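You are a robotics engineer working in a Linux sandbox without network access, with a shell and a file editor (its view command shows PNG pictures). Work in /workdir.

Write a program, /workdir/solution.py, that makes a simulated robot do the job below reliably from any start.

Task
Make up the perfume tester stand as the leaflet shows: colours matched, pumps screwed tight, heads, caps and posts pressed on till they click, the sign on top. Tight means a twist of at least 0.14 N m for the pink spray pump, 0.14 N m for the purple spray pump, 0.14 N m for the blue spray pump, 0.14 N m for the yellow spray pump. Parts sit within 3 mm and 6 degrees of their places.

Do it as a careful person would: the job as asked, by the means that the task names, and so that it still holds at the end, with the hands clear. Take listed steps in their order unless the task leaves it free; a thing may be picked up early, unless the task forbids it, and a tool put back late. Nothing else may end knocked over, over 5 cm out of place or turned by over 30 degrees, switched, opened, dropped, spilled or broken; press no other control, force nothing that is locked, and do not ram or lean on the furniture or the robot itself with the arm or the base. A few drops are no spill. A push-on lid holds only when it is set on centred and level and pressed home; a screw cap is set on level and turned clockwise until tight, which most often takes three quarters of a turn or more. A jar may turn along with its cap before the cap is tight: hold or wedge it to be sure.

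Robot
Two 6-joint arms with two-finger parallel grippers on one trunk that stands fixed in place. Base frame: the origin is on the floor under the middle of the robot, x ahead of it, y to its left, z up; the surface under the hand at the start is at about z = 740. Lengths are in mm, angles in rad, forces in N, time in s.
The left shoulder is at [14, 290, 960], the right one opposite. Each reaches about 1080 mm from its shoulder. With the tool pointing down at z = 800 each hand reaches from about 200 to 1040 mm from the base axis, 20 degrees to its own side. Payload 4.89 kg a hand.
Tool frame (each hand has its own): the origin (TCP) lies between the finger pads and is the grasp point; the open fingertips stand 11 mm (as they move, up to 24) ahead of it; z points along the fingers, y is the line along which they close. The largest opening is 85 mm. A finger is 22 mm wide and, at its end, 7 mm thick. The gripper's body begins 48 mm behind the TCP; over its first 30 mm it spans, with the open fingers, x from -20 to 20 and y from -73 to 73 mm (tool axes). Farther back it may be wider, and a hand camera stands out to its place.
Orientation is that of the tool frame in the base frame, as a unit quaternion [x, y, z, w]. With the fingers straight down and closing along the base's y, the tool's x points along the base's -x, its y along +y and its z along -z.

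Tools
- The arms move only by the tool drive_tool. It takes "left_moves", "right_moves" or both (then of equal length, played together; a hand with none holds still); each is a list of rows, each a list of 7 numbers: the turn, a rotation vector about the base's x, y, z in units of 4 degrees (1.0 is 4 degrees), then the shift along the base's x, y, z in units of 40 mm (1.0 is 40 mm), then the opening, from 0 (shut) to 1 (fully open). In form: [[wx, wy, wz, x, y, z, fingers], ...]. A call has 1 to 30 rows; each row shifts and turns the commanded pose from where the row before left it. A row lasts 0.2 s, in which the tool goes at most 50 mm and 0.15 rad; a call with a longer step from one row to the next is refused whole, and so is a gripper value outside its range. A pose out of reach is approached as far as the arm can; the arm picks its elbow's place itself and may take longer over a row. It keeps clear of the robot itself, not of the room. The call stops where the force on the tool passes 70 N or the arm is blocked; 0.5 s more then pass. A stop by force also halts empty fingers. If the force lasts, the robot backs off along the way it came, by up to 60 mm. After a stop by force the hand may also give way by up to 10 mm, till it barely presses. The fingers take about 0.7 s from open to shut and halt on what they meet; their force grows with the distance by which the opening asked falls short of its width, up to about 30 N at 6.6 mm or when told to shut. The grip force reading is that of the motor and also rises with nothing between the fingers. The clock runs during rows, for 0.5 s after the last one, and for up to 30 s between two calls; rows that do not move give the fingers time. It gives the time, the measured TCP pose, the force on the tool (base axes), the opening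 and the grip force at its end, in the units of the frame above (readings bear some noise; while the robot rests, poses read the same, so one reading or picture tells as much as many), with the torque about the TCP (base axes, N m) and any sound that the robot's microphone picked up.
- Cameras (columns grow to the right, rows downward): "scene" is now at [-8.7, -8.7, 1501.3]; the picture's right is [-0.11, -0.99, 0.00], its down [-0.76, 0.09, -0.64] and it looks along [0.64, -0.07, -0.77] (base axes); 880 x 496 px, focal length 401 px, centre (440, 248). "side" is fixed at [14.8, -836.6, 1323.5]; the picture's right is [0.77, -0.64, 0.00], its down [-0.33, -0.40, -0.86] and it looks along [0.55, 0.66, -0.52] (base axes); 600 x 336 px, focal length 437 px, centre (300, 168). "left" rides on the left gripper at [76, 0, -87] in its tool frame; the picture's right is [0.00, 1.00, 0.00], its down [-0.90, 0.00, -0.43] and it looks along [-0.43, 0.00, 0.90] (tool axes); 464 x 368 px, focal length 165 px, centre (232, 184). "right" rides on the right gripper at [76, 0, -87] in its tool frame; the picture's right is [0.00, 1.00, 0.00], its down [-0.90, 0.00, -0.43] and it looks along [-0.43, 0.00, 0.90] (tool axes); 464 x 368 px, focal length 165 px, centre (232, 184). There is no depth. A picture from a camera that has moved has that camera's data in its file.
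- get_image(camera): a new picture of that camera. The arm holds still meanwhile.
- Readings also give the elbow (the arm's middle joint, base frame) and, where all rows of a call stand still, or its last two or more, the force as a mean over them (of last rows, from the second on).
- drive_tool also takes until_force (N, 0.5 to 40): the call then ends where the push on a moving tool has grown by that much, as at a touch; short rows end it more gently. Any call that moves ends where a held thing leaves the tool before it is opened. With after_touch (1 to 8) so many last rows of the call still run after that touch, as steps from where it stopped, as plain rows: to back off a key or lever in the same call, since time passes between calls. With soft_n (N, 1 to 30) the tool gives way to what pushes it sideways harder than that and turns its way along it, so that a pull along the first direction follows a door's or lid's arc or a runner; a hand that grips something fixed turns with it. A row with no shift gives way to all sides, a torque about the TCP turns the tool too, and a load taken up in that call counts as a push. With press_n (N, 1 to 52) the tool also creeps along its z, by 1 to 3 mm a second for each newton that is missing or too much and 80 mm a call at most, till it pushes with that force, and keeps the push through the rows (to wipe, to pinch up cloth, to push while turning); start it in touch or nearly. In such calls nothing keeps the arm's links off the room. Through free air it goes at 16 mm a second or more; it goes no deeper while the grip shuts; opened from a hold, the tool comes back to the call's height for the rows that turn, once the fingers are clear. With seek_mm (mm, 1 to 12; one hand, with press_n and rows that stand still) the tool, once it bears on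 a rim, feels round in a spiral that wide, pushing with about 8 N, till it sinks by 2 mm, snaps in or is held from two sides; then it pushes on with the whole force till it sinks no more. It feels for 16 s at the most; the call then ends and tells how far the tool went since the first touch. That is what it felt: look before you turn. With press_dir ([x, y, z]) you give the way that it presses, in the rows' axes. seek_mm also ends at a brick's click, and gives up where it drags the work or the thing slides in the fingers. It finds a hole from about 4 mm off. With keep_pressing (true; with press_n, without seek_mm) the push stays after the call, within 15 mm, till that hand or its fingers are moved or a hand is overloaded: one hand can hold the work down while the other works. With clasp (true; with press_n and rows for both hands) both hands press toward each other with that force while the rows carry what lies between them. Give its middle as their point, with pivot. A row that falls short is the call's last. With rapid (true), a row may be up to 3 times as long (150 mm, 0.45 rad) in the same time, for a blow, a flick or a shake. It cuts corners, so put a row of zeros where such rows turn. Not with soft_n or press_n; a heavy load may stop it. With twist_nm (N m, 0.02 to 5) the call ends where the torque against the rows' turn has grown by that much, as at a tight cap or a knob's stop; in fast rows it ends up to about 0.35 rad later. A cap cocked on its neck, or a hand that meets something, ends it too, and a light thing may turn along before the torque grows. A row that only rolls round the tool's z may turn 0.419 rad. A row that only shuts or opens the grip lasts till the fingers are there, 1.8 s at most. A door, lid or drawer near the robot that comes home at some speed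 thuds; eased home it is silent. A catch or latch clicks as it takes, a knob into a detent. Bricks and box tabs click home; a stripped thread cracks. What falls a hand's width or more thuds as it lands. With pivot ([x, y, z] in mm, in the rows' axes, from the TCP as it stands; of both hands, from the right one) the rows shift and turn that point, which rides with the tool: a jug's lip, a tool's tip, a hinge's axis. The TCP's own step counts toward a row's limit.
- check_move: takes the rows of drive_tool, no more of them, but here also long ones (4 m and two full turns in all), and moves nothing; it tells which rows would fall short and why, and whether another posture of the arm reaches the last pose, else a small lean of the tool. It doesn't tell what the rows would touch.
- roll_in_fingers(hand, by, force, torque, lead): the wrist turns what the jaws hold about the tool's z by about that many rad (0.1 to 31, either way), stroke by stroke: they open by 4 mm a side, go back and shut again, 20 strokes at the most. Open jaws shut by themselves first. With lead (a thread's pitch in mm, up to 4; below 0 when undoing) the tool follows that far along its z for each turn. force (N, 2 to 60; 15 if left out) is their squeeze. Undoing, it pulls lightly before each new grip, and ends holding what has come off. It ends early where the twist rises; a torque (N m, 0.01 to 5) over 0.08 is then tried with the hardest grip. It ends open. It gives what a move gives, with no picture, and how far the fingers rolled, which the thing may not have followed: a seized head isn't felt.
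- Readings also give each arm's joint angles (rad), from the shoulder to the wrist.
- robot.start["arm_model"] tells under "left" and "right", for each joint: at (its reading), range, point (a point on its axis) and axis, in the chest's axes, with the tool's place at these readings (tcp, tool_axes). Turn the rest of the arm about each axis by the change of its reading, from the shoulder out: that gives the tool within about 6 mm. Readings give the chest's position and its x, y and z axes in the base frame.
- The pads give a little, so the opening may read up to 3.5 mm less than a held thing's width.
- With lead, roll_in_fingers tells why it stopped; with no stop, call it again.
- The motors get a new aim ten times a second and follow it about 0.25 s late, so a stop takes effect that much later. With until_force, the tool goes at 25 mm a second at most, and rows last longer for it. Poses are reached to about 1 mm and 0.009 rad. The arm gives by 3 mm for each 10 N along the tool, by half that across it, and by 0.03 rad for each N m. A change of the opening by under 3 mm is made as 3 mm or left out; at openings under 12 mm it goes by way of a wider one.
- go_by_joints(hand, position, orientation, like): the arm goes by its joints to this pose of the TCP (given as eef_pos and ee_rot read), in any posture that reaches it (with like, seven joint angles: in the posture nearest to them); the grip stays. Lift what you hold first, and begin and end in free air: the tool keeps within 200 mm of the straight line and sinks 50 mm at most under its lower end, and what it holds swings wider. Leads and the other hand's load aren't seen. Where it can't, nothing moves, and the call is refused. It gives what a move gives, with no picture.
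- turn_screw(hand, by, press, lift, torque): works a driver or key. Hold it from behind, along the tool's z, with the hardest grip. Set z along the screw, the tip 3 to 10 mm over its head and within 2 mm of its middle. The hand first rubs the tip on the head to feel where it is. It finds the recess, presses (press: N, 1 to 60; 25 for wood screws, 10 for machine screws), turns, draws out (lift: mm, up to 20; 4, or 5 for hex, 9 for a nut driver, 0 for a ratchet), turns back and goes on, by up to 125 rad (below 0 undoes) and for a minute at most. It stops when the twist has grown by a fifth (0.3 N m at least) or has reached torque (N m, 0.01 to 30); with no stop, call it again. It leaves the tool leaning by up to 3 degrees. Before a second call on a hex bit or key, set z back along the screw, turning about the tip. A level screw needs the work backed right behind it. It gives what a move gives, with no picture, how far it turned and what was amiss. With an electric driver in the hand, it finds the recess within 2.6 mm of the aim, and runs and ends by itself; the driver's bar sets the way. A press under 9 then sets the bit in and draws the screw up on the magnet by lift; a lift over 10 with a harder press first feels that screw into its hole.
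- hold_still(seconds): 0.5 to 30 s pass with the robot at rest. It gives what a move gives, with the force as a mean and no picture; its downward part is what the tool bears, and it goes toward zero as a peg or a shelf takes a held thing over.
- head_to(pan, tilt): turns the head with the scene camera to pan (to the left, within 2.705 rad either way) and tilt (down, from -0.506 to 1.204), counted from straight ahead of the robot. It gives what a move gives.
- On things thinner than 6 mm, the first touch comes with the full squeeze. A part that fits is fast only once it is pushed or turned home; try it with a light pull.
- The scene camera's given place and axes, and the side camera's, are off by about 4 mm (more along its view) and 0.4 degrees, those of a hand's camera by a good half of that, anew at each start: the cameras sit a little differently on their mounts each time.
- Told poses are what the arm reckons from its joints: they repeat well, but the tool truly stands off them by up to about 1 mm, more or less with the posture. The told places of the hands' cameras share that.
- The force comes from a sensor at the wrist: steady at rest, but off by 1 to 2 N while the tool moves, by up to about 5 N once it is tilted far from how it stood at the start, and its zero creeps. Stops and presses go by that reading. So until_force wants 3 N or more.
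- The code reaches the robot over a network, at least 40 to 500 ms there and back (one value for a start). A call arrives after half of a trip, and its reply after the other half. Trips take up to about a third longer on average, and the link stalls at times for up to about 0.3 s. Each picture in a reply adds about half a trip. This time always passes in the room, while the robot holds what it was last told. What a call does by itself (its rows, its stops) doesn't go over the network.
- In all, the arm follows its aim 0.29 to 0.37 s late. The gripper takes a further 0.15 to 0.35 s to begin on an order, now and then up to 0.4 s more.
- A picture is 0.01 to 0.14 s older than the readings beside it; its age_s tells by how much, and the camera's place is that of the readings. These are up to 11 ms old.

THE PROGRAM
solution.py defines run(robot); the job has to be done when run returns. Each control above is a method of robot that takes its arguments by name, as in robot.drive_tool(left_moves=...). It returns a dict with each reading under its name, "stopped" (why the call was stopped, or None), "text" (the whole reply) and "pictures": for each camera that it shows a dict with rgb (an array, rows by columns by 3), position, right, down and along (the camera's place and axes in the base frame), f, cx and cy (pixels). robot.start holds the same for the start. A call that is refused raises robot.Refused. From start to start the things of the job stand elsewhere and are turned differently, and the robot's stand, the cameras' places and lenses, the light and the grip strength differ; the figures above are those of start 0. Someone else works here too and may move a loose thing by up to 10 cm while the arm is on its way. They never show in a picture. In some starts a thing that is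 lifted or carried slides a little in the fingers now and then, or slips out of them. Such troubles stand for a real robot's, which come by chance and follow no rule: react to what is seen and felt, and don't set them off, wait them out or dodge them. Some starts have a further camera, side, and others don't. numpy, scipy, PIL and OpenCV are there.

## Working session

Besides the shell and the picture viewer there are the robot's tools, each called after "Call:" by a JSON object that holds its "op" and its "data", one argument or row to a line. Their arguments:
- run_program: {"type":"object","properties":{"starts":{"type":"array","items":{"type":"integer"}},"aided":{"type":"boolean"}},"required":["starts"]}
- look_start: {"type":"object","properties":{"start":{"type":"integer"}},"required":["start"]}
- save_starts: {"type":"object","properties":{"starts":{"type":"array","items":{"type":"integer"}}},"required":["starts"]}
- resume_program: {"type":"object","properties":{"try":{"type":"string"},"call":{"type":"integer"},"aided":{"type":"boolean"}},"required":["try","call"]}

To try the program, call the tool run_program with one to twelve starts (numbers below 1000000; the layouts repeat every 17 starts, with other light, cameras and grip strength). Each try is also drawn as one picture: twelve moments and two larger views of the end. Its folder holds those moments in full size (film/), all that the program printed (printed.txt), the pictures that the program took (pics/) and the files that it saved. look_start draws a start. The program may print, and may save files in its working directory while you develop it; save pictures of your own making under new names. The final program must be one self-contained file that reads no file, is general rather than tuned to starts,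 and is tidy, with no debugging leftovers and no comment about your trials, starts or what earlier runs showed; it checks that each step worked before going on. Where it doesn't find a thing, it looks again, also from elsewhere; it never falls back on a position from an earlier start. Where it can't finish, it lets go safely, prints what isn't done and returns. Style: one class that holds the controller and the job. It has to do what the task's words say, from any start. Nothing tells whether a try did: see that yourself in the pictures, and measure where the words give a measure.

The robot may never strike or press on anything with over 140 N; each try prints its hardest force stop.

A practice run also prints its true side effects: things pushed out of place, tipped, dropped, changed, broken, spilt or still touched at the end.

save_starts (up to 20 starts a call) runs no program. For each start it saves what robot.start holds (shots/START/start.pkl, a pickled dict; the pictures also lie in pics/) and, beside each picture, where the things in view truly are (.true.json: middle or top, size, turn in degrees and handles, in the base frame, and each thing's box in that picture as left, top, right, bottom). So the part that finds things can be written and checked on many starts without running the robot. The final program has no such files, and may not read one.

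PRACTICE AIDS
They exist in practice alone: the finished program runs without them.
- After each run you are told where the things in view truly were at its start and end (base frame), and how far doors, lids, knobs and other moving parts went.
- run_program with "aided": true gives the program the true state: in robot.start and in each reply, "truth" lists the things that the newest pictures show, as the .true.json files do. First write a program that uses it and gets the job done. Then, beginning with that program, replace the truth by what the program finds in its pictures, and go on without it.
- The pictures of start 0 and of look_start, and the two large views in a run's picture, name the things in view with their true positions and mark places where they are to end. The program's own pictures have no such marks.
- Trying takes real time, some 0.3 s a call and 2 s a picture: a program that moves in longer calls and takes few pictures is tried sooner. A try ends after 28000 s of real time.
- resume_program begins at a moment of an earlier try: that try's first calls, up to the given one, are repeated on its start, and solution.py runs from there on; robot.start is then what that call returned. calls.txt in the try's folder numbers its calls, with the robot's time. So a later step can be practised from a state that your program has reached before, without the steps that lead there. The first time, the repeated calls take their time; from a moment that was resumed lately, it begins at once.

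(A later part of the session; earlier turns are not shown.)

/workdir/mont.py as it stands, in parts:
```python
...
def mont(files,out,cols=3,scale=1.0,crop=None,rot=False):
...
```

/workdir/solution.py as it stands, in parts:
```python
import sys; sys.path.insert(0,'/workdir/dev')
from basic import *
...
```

View /workdir/view/a.png

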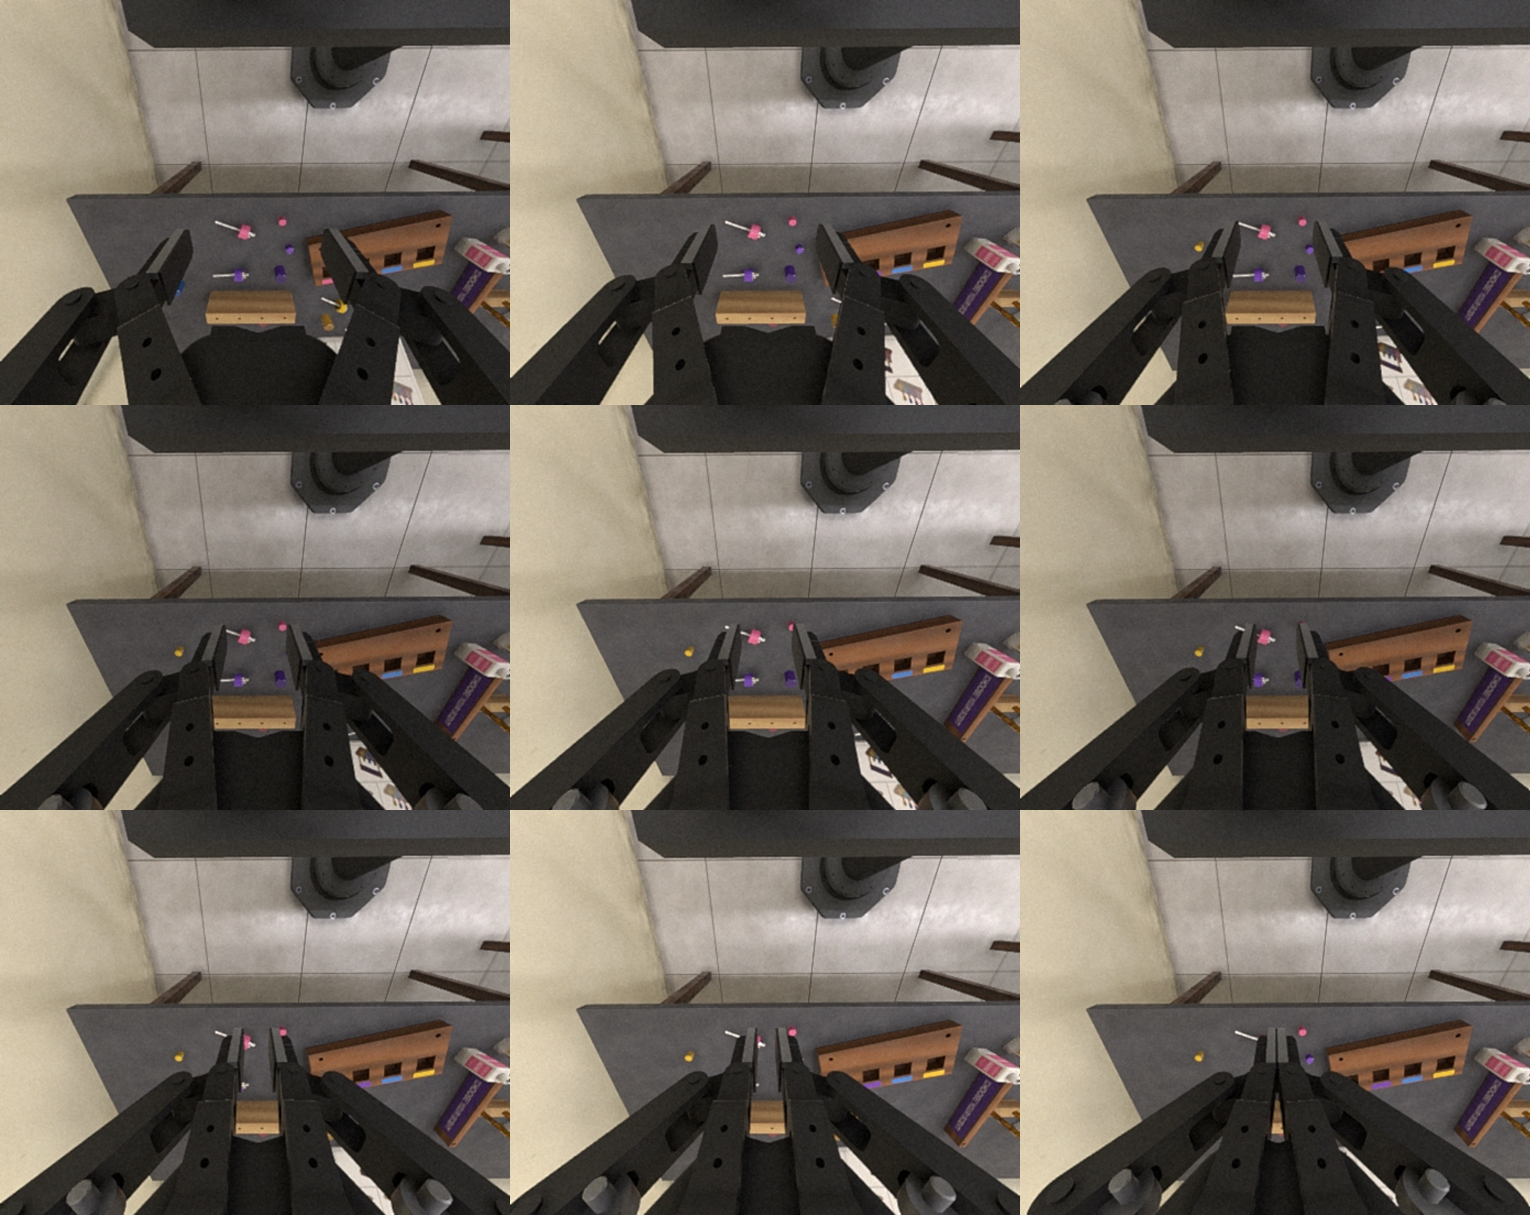

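View /workdir/view/b.png

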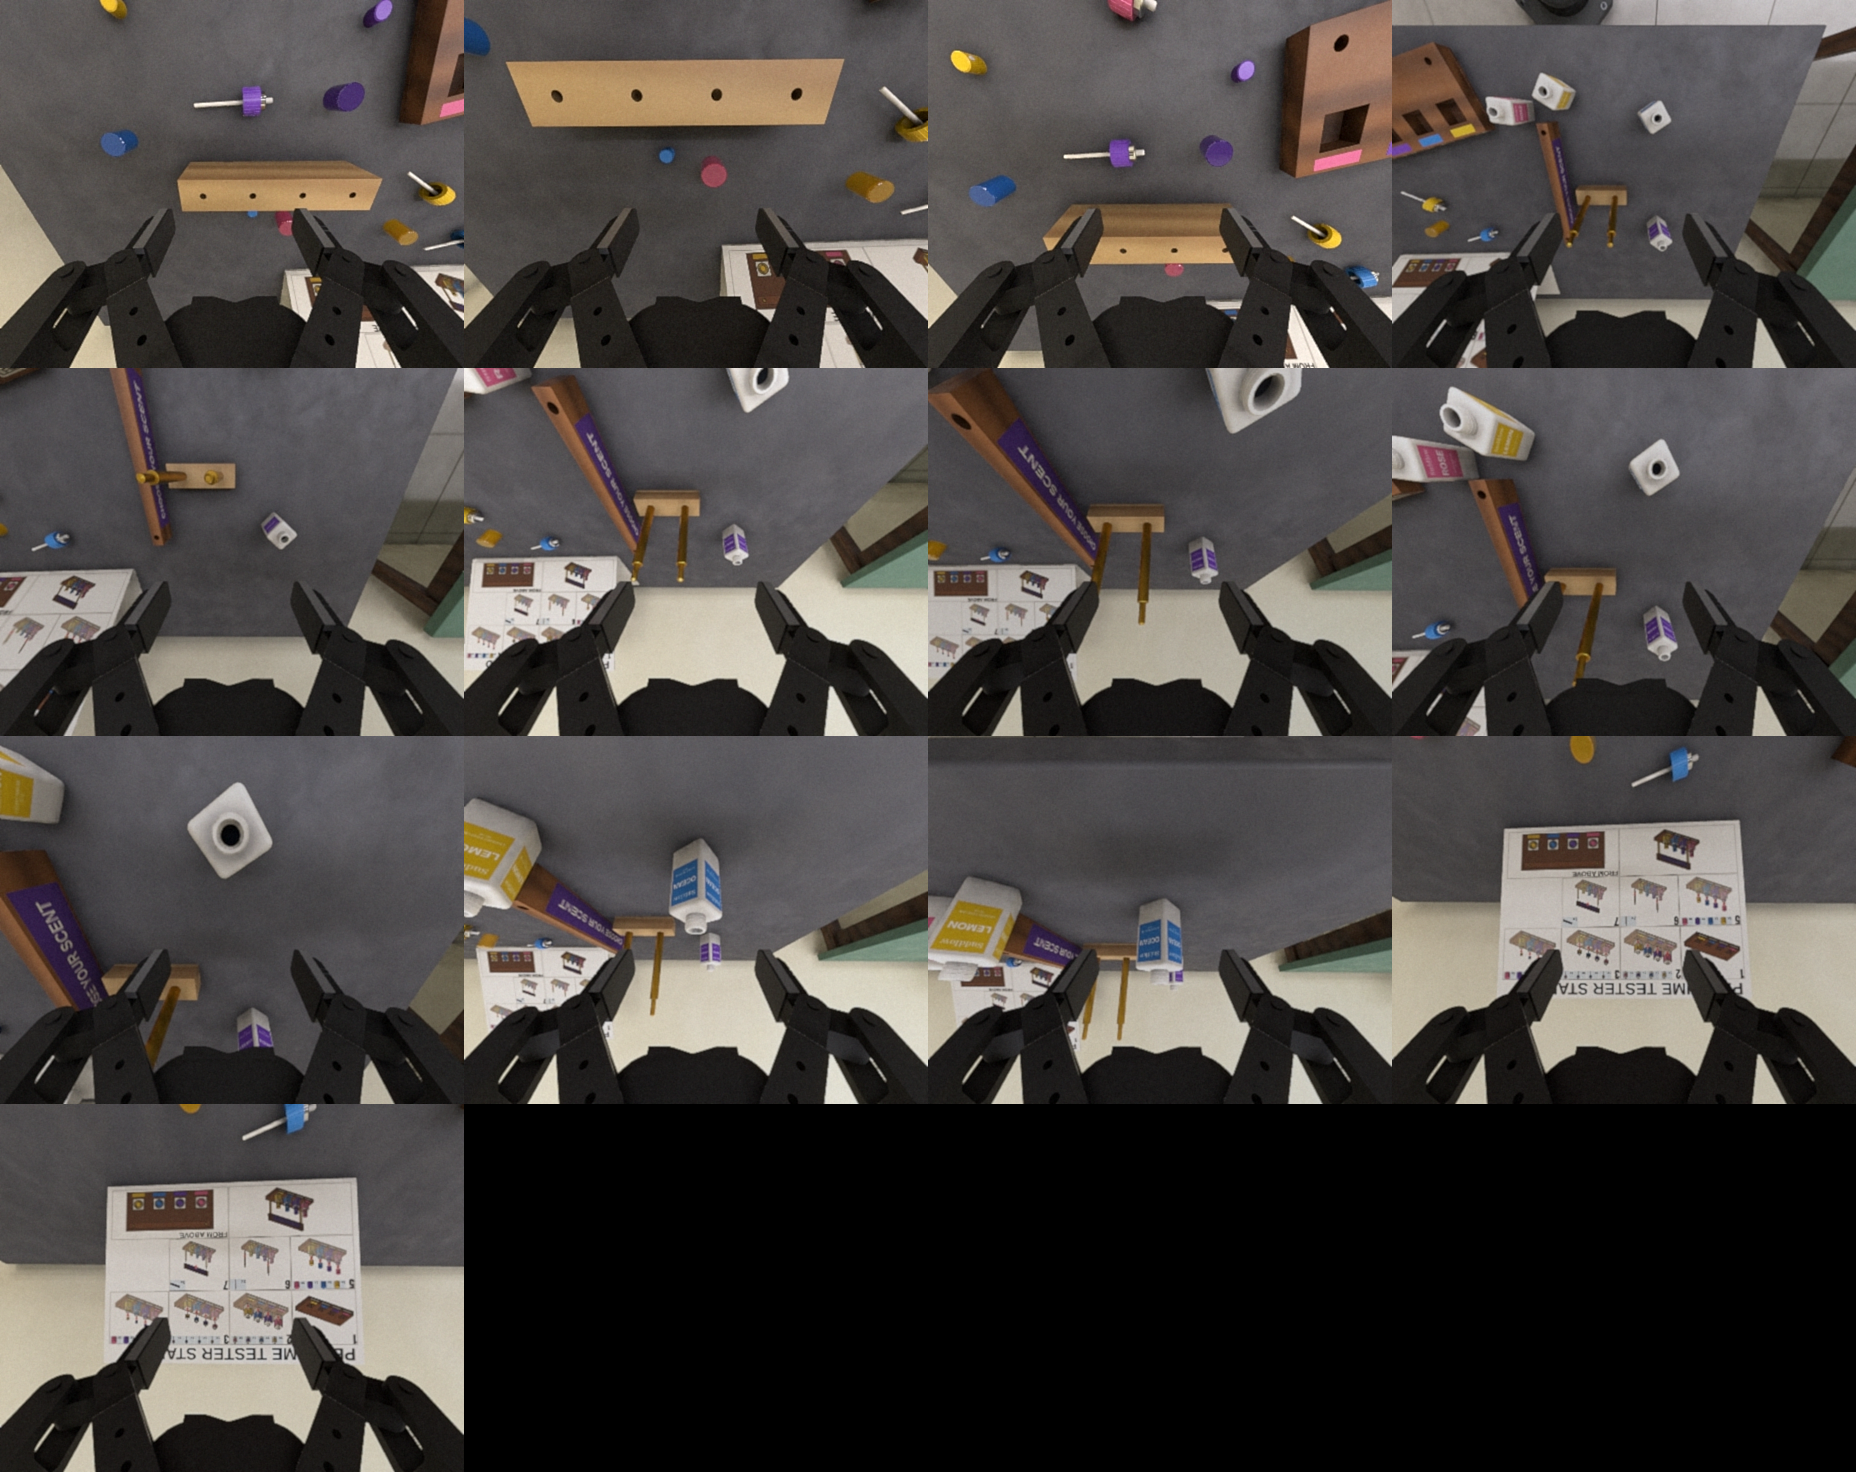

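View /workdir/view/c.png

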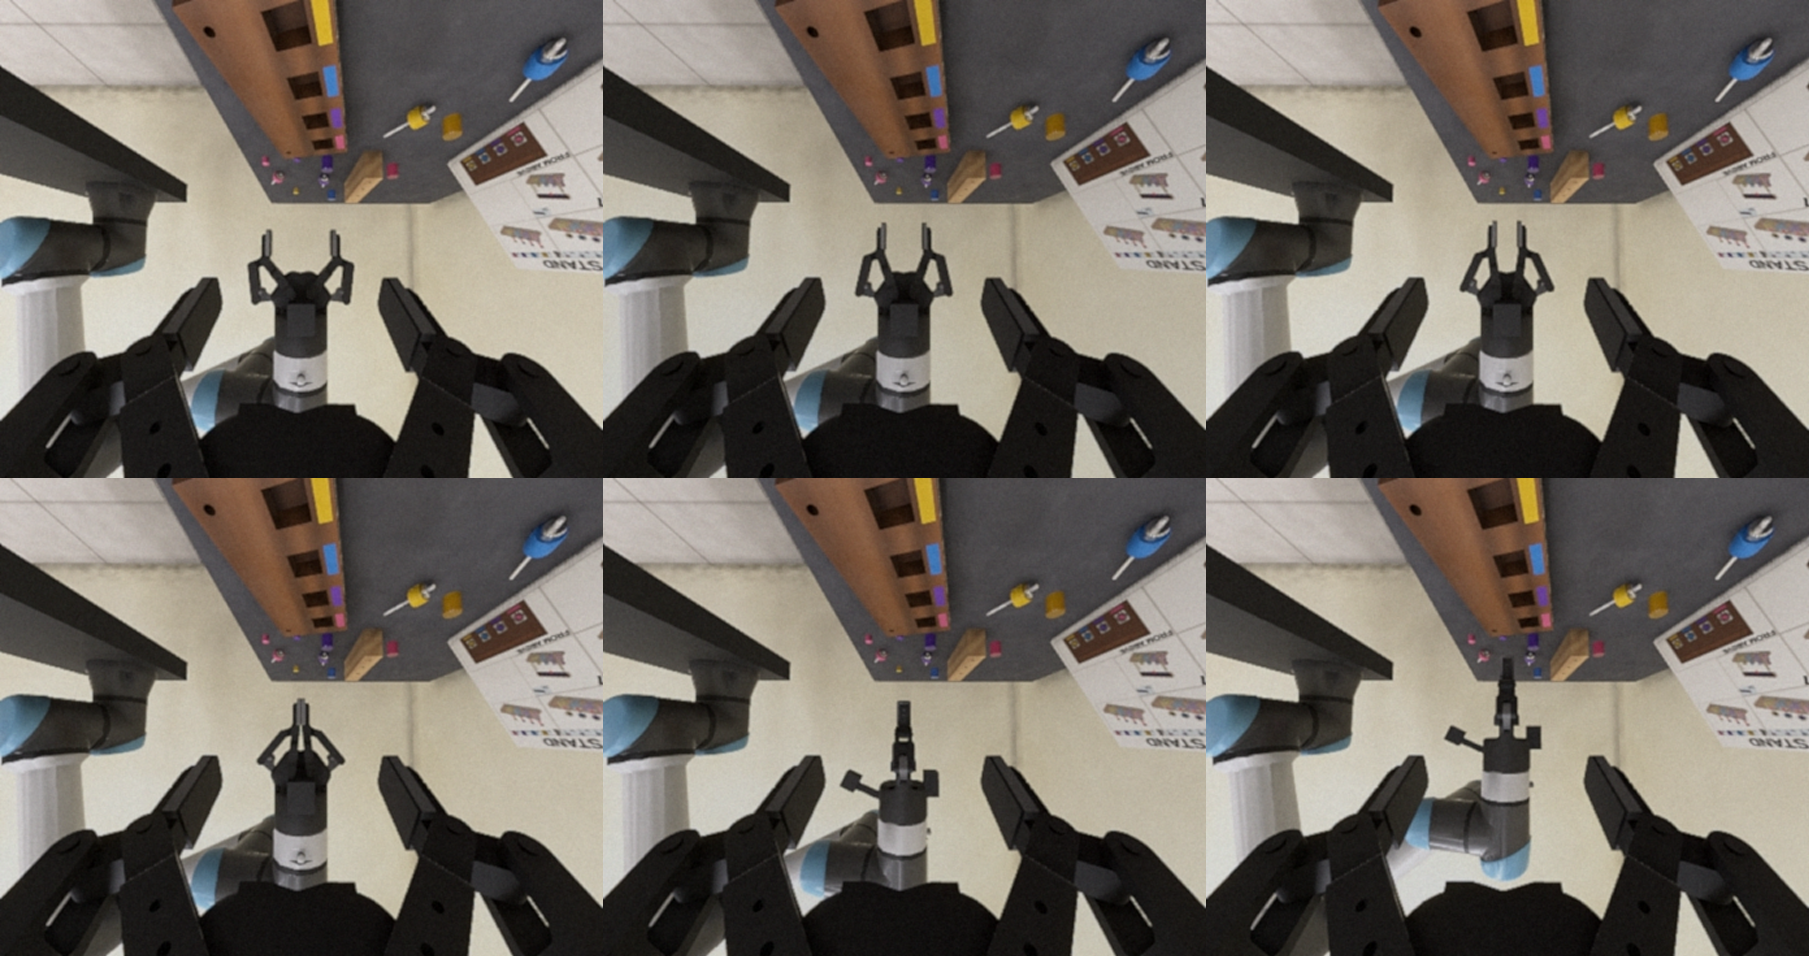

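```bash
cd /workdir; cat > dev/vis.py <<'E'
import numpy as np, cv2
from types import SimpleNamespace as NS
from scipy.spatial.transform import Rotation
TABLE=740.0
def rot(v): return Rotation.from_rotvec(v).as_matrix()
def rotvec(R): return Rotation.from_matrix(R).as_rotvec()
def yawed(a): return rot([0,0,a])
def unit(v): return v/np.maximum(np.linalg.norm(v,axis=-1,keepdims=True),1e-9)
def circle(n=40):
    a=np.arange(n)*2*np.pi/n
    return np.c_[np.cos(a),np.sin(a)]
def rectangle(hx,hy,round_=0):
    if not round_: return np.array([[hx,hy],[-hx,hy],[-hx,-hy],[hx,-hy]],float)
    a=np.linspace(0,np.pi/2,5)
    return np.vstack([s*(np.array([hx,hy])-round_)+round_*np.c_[np.cos(a+k*np.pi/2),np.sin(a+k*np.pi/2)] for k,s in enumerate(rectangle(1,1))])
def sample_edges(a,b,n1,n2,sharp,step):
    length=np.linalg.norm(b-a,axis=1); count=np.ceil(length/step+0.137).astype(int)
    i=np.repeat(np.arange(len(a)),count)
    t=(np.arange(len(i))-np.repeat(np.cumsum(count)-count,count)+0.5)/count[i]
    return np.c_[a[i]+t[:,None]*(b-a)[i],((b-a)/count[:,None])[i],n1[i],n2[i],sharp[i]]
def solid(outline,levels,stuff,at=(0,0),step=2.0):
    rings=np.array([np.c_[outline*s+at,np.full(len(outline),z)] for z,s in levels])
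    nxt=np.roll(rings,-1,1)
    sides=unit(np.cross(nxt[:-1]-rings[:-1],rings[1:]-rings[:-1]))
    up=np.broadcast_to([0,0,1.],(1,len(outline),3))
    faces=np.vstack([-up,sides,up])
    flat=lambda *parts: np.vstack([p.reshape(-1,3) for p in parts])
    n1,n2=flat(faces[:-1],np.roll(sides,1,1)),flat(faces[1:],sides)
    edges=sample_edges(flat(rings,rings[:-1]),flat(nxt,rings[1:]),n1,n2,(n1*n2).sum(1)<0.5,step)
    normals=flat(sides,up[:,0],-up[:,0])
    return NS(points=flat(rings),edges=edges,stuff=stuff,normals=normals,offsets=(normals*flat(rings[:-1],rings[-1,0],rings[0,0])).sum(1))
def mark(points,stuff,step=2.0):
    n=unit(np.cross(points[1]-points[0],points[2]-points[1])); N=np.tile(n,(len(points),1))
    return NS(points=points,edges=sample_edges(points,np.roll(points,-1,0),N,N,np.ones(len(N)),step),stuff=stuff,normals=None,normal=n)
def flat_mark(outline,at,z,stuff): return mark(np.c_[outline+at,np.full(len(outline),z)],stuff)
def cylinder(r,z0,z1,stuff,at=(0,0)): return solid(circle(),[(z0,r),(z1,r)],stuff,at)
def box(hx,hy,z0,z1,stuff,at=(0,0)): return solid(rectangle(hx,hy),[(z0,1),(z1,1)],stuff,at,3.0)
def model(*pieces):
    return NS(pieces=pieces,solids=[p for p in pieces if p.normals is not None],edges=np.vstack([p.edges for p in pieces]),owner=np.concatenate([np.full(len(p.edges),i) for i,p in enumerate(pieces)]))
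def make_view(p):
    R=np.array([p['right'],p['down'],p['along']]).T; u,_,vt=np.linalg.svd(R)
    rgb=p['rgb'].astype(np.float32)
    r,g,b=rgb[...,0],rgb[...,1],rgb[...,2]
    img=np.dstack([(r+g+b)/3,(r-g)*0.8,((r+g)/2-b)*0.8])
    return NS(rgb=p['rgb'],img=img,told_p=np.array(p['position'],float),told_R=u@vt,p=np.array(p['position'],float),R=u@vt,f=p['f'],c=np.array([p['cx'],p['cy']])-0.5,valid=np.ones(r.shape,bool),k=0.0)
def project(v,P):
    q=(P-v.p)@v.R; x=q[...,:2]/np.maximum(q[...,2:],1.0)
    if v.k: x=x*(1+v.k*(x*x).sum(-1,keepdims=True))
    return x*v.f+v.c
def rays(v,uv):
    x=(np.asarray(uv,float)-v.c)/v.f
    return np.concatenate([x,np.ones_like(x[...,:1])],-1)@v.R.T
def on_level(v,uv,z):
    d=rays(v,uv); return v.p+d*((z-v.p[2])/d[...,2:])
def hidden(eye,P,shape,grow=-0.15):
    out=np.zeros(len(P),bool)
    for s in shape.solids:
        den=(P-eye)@s.normals.T; t=(s.offsets+grow-s.normals@eye)/np.where(abs(den)<1e-9,1e-9,den)
        enter=np.where(den<0,t,0).max(1); leave=np.where(den>=0,t,np.inf).min(1)
        out|=(enter<leave)&(enter<1)
    return out
def visible_edges(v,shape,p,R):
    eye=(v.p-p)@R; e=shape.edges
    d=unit(eye-e[:,:3]); f1=(d*e[:,6:9]).sum(1); f2=(d*e[:,9:12]).sum(1)
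    i=np.flatnonzero((f1*f2<0)|((e[:,12]>0)&(np.minimum(f1,f2)>0.15)))
    i=i[~hidden(eye,e[i,:3],shape)]
    P=e[i,:3]@R.T+p; uv=project(v,P); t=project(v,P+e[i,3:6]@R.T)-uv
    h,w=v.valid.shape; x,y=np.round(uv).astype(int).T
    ok=((P-v.p)@v.R[:,2]>20)&(x>2)&(x<w-3)&(y>2)&(y<h-3)
    ok[ok]=v.valid[y[ok],x[ok]]
    return i[ok],uv[ok],t[ok]
def find_edges(v,uv,t,reach):
    t=unit(t); n=np.c_[t[:,1],-t[:,0]]
    s=np.arange(-reach-1.5,reach+1.51,0.5)
    g=(uv[:,None,None]+s[None,:,None,None]*n[:,None,None]+np.array([-1,0,1.])[None,None,:,None]*t[:,None,None]).astype(np.float32).reshape(len(uv),-1,2)
    prof=cv2.remap(v.img,g[...,0],g[...,1],cv2.INTER_CUBIC,borderMode=cv2.BORDER_REPLICATE).reshape(len(uv),len(s),3,3).mean(2)
    m=np.linalg.norm(prof[:,4:]-prof[:,:-4],axis=2); s=s[2:-2]
    peak=(m[:,1:-1]>=m[:,:-2])&(m[:,1:-1]>m[:,2:])
    score=np.sqrt(m[:,1:-1])*peak*np.exp(-0.5*(s[1:-1]/reach)**2)
    k=score.argmax(1)+1; j=np.arange(len(uv))
    a,b,c=m[j,k-1],m[j,k],m[j,k+1]
    off=s[k]+0.25*(a-c)/np.minimum(a-2*b+c,-1e-6)*(score.max(1)>0)
    return n,off,np.clip((b-5)/15,0,1)*(score.max(1)>0)
def adjust(x,state,reaches=(4,3,2,1.5,1.5),prior=None,steps=None):
    """state(x) -> list of (view, shape, p, R)"""
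    x=np.array(x,float); x0=x.copy(); prior=np.full(len(x),1e3) if prior is None else np.array(prior,float)
    for reach in reaches:
        obs=[]
        for v,sh,p,R in state(x):
            i,uv,t=visible_edges(v,sh,p,R)
            if not len(i): obs.append(None); continue
            n,off,w=find_edges(v,uv,t,reach)
            obs.append((i,uv+n*off[:,None],n,w*np.minimum(np.linalg.norm(t,axis=1),3)/3))
        def res(x): return np.concatenate([((project(v,sh.edges[o[0],:3]@R.T+p)-o[1])*o[2]).sum(1) for (v,sh,p,R),o in zip(state(x),obs) if o])
        w0=np.concatenate([o[3] for o in obs if o]); r0=res(x)
        J=np.array([(res(x+d)-r0)/1e-4 for d in np.eye(len(x))*1e-4]).T
        dx=np.zeros(len(x))
        for _ in range(5):
            r=r0+J@dx; w=w0/(1+(r/(0.25*reach))**2)**1.5
            H=(J.T*w)@J/0.5**2+np.diag(prior**-2.)
            dx=-np.linalg.solve(H,(J.T*w)@r0/0.5**2+(x-x0)/prior**2)
        x=x+dx
    return x,NS(rms=np.sqrt((w*r*r).sum()/w.sum()),support=(w0*(abs(r)<0.8)).sum()/len(r),sd=np.sqrt(np.diag(np.linalg.inv(H))),r=r,w=w,obs=obs)
def overlay(v,items,scale=3,crop=None):
    a=cv2.resize(v.rgb[...,::-1].copy(),None,fx=scale,fy=scale,interpolation=cv2.INTER_CUBIC); U=[]
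    for sh,p,R in items:
        i,uv,t=visible_edges(v,sh,p,R); U.append(uv)
        for q in (uv+.5)*scale-.5: cv2.circle(a,tuple(np.round(q).astype(int)),0 if scale<5 else 1,(0,255,0),-1)
    if crop:
        U=np.vstack(U); c=(U.min(0)+U.max(0))/2*scale if len(U) else np.array([0,0])
        a=cv2.getRectSubPix(a,(crop,crop),(round(c[0])+.5*(1-crop%2),round(c[1])+.5*(1-crop%2)))
    return a
def with_mount(v,m):
    w=NS(**vars(v)); w.p=v.told_p+v.told_R@m[:3]; w.R=v.told_R@rot(np.array(m[3:6])/100); return w
E
cat > dev/t1.py <<'E'
import sys; sys.path[:0]=['/workdir/dev','/workdir']
from vis import *; from mont import mont
import pickle
P=pickle.load(open('/workdir/runs/003_start0/pics.pkl','rb'))
V=[make_view(p) for p in P]
for v in V: v.valid[200:]=False; v.valid[200:290,185:285]=True
S=model(box(145,66,0,30,'wood'))
def st(x): return [(with_mount(v,x[4:10]),S,np.array([x[0],x[1],x[3]]),yawed(x[2]/100)) for v in V[:19]]
x,i=adjust([540,-130,np.radians(104)*100,740,0,0,0,0,0,0],st,(6,5,4,3,2,2,1.5,1.5))
print(x.round(2),i.rms,i.support,i.sd.round(2))
# rectified top
ims=[]
for k in (7,18):
    v=with_mount(V[k],x[4:10])
    gx,gy=np.meshgrid(np.arange(-150,150,.2),np.arange(70,-70,-.2))
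    Q=np.dstack([gx,gy,0*gx+30])@yawed(x[2]/100).T+[x[0],x[1],x[3]]
    uv=project(v,Q).astype(np.float32)
    a=cv2.remap(v.rgb[...,::-1].copy(),uv[...,0],uv[...,1],cv2.INTER_CUBIC)
    for g in range(-150,150,10): cv2.line(a,((g+150)*5,0),((g+150)*5,8),(0,255,0)); cv2.putText(a,str(g),((g+150)*5-8,20),0,.35,(0,255,0))
    for g in range(-60,70,10): cv2.line(a,(0,(70-g)*5),(8,(70-g)*5),(0,255,0)); cv2.putText(a,str(g),(10,(70-g)*5+4),0,.35,(0,255,0))
    ims.append(a)
mont(ims,'/workdir/view/a.png',1,1)
E
python3 dev/t1.py
```

```text
[ 5.3900e+02 -1.3013e+02  1.8261e+02  7.4014e+02 -1.0500e+00  1.7100e+00
  2.3700e+00  1.4000e-01 -4.0000e-02  2.0000e-01] 0.16165508457300262 0.6343582604262266 [0.02 0.02 0.05 0.07 0.1  0.07 0.06 0.03 0.04 0.05]
```

View /workdir/view/a.png

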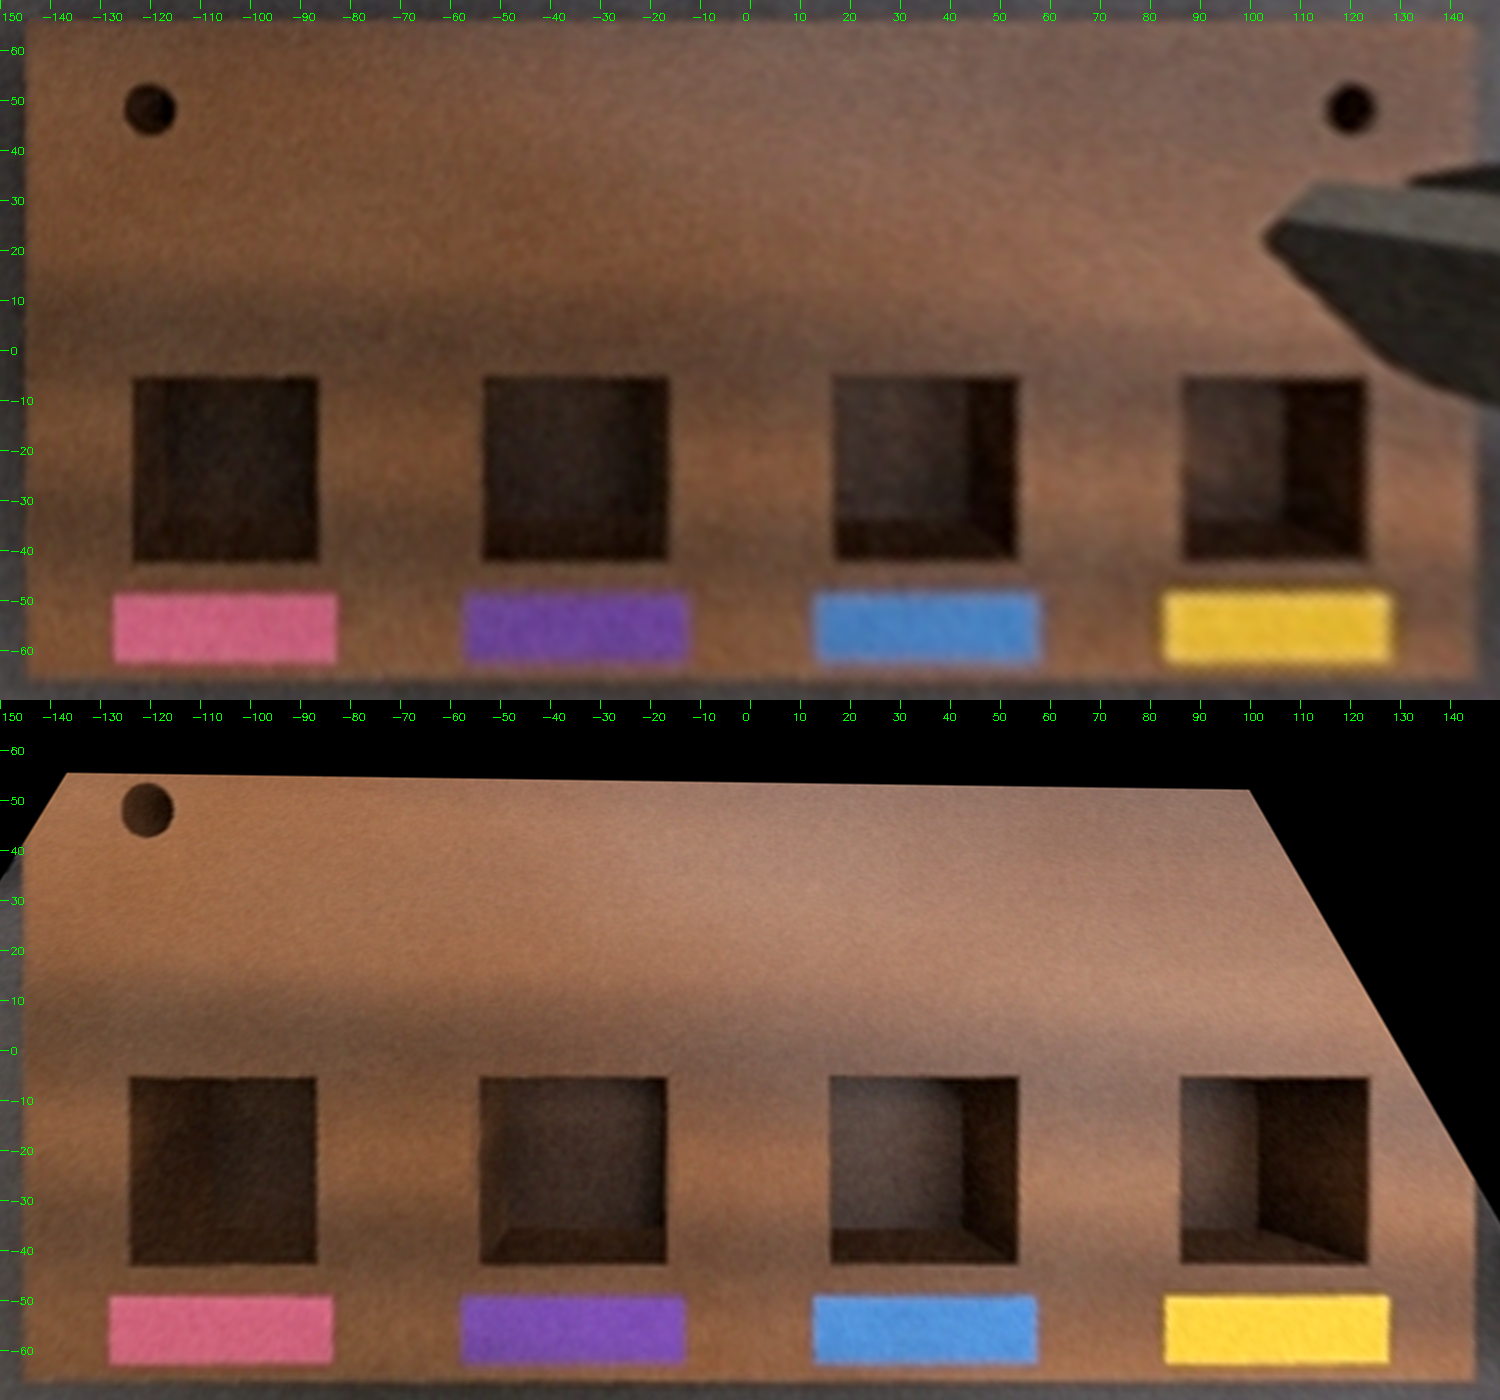

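```bash
cd /workdir; cat > dev/t2.py <<'E'
import sys; sys.path[:0]=['/workdir/dev','/workdir']
from vis import *; from mont import mont
import pickle
np.set_printoptions(suppress=True,linewidth=200)
P=pickle.load(open('/workdir/runs/003_start0/pics.pkl','rb'))
V=[make_view(p) for p in P]
for v in V: v.valid[200:]=False; v.valid[200:290,185:285]=True
def stand(g):
    pitch,py,ph,ty,thx,thy,tz,hx,hy,hr,L,W=g
    return model(box(L,W,0,30,'wood'),*[flat_mark(rectangle(ph,ph),((k-1.5)*pitch,py),30,'dark') for k in range(4)],*[flat_mark(rectangle(thx,thy),((k-1.5)*pitch,ty),30+tz,'tag') for k in range(4)],*[flat_mark(circle(24)*hr,(k*hx,hy),30,'dark') for k in(-1,1)])
g0=[70,-24,18.75,-56,22,6.5,0.3,120,48,5.3,145,66]
def st(x):
    S=stand(x[14:]); out=[]
    for v in V[:21]:
        w=with_mount(v,x[4:10]); w.k=x[10]/1000; w.f=v.f+x[11]; w.c=v.c+x[12:14]
        out.append((w,S,np.array([x[0],x[1],x[3]]),yawed(x[2]/100)))
    return out
x0=[539,-130.1,182.6,740.1,-1.05,1.7,2.4,.14,-.04,.2,0,0,0,0]+g0
for pr in ([1e-3]*4,[10,1e-3,1e-3,1e-3],[10,2,2,2]):
    x,i=adjust(x0,st,(2,1.5,1.5),prior=[1e3]*10+pr+[1]*12)
    print(x.round(2),i.rms,i.support,i.sd.round(2),sep='\n')
S=stand(g0)
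x,i=adjust(x0[:10],lambda x:[(with_mount(v,x[4:10]),S,np.array([x[0],x[1],x[3]]),yawed(x[2]/100)) for v in V[:21]],(2,1.5,1.5))
print(x.round(2))
for k,v in enumerate(V[:21]):
    y,i=adjust(x[:4],lambda y:[(with_mount(v,x[4:10]),S,np.array([y[0],y[1],y[3]]),yawed(y[2]/100))],(2,1.5,1.5))
    print(k,(y-x[:4]).round(2),round(i.rms,2),round(i.support,2))
for k in (0,18,36,40):
    st_=P[k]['st']; h=P[k]['cam']; R=Rotation.from_quat(st_[h+'_ee_rot']).as_matrix()
    print(R.T@(V[k].p-st_[h+'_eef_pos']),(R.T@V[k].R).T.round(4).tolist())
c=lambda k,x,y,r:cv2.resize(P[k]['rgb'][y-r:y+r,x-r:x+r,::-1],(600,600),interpolation=cv2.INTER_CUBIC)
mont([c(41,230,96,55),c(42,232,150,60),c(43,232,200,60),c(39,215,205,60),c(37,185,110,60),c(23,180,152,50)],'/workdir/view/a.png',3,1)
mont([P[k]['rgb'][:220,:,::-1] for k in (25,26)],'/workdir/view/b.png',1,3.5)
E
python3 dev/t2.py
```

```text
[ 539.02 -130.18  182.42  740.18   -0.72    1.35    2.56   -0.03   -0.19    0.36   -0.     -0.      0.     -0.     69.93  -23.85   18.72  -55.41   22.27    6.78    0.39  119.99   48.06    5.18
  144.76   65.89]
0.16780160981432804
0.5527706621460682
[0.02 0.01 0.02 0.06 0.04 0.04 0.05 0.01 0.01 0.02 0.   0.   0.   0.   0.02 0.02 0.01 0.03 0.03 0.02 0.05 0.05 0.05 0.03 0.03 0.02]
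[ 539.01 -130.18  182.42  740.18   -0.72    1.34    2.58   -0.03   -0.19    0.36   -0.15   -0.      0.     -0.     69.93  -23.85   18.72  -55.41   22.27    6.78    0.39  119.99   48.05    5.18
  144.76   65.88]
0.16783642958074713
0.5527233692009763
[0.02 0.01 0.02 0.06 0.04 0.04 0.07 0.02 0.01 0.02 0.27 0.   0.   0.   0.02 0.02 0.01 0.03 0.03 0.02 0.05 0.05 0.05 0.03 0.03 0.02]
[ 539.01 -130.15  182.42  740.13   -0.68    1.33    2.85    0.08   -0.13    0.35   -0.17   -0.27    0.15   -0.2    69.96  -23.87   18.73  -55.43   22.28    6.78    0.42  120.04   48.09    5.17
  144.85   65.93]
0.16613170546866843
0.5527188227372358
[0.02 0.01 0.02 0.06 0.04 0.04 0.1  0.03 0.02 0.02 0.28 0.07 0.04 0.06 0.02 0.02 0.01 0.03 0.03 0.02 0.05 0.05 0.05 0.03 0.03 0.02]
[ 538.91 -130.19  182.45  740.15   -0.76    1.56    2.35    0.06   -0.17    0.33]
0 [ 0.18  0.01 -0.03 -0.37] 0.22 0.38
1 [-0.07  0.04  0.05 -0.42] 0.17 0.42
2 [-0.04 -0.24  0.04  0.1 ] 0.17 0.45
3 [-0.24 -0.05  0.03 -0.27] 0.16 0.42
4 [-0.12 -0.02  0.02 -0.35] 0.18 0.4
5 [-0.24  0.09  0.08 -0.29] 0.18 0.45
6 [ 0.14 -0.01 -0.01 -0.09] 0.17 0.61
7 [-0.04  0.05  0.03 -0.29] 0.17 0.55
8 [ 0.11  0.2   0.08 -0.11] 0.21 0.49
9 [ 0.01  0.11  0.02 -0.16] 0.16 0.59
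10 [0.07 0.   0.02 0.17] 0.16 0.63
11 [ 0.17  0.08  0.01 -0.17] 0.16 0.59
12 [ 0.26  0.05  0.12 -0.18] 0.21 0.49
13 [ 0.   -0.17  0.01 -0.21] 0.15 0.52
14 [ 0.1   0.36 -0.   -0.32] 0.21 0.52
15 [-0.16 -0.33  0.16 -0.28] 0.18 0.43
16 [ 0.09  0.04 -0.01 -0.11] 0.17 0.53
17 [-0.04  0.13 -0.03 -0.07] 0.17 0.76
18 [ 0.12 -0.15  0.05  0.11] 0.18 0.88
19 [-0.07 -0.26  0.06  0.29] 0.22 0.89
20 [-0.08  0.08 -0.01  0.06] 0.18 0.9
[ 76.10302279  -1.52279395 -87.49697721] [[0.0016, 1.0, -0.0016], [-0.9034, 0.0007, -0.4289], [-0.4289, 0.0021, 0.9034]]
[ 76.42408327  -0.83382464 -87.07786305] [[0.003, 1.0, 0.0005], [-0.9027, 0.0029, -0.4302], [-0.4302, 0.0008, 0.9027]]
[ 75.6000218    0.02179996 -86.4999782 ] [[0.002, 1.0, 0.0015], [-0.9033, 0.0024, -0.4289], [-0.4289, -0.0005, 0.9033]]
[ 76.02463888  -0.70444928 -86.65222464] [[0.003, 1.0, 0.0002], [-0.9031, 0.0028, -0.4294], [-0.4294, 0.0012, 0.9031]]
```

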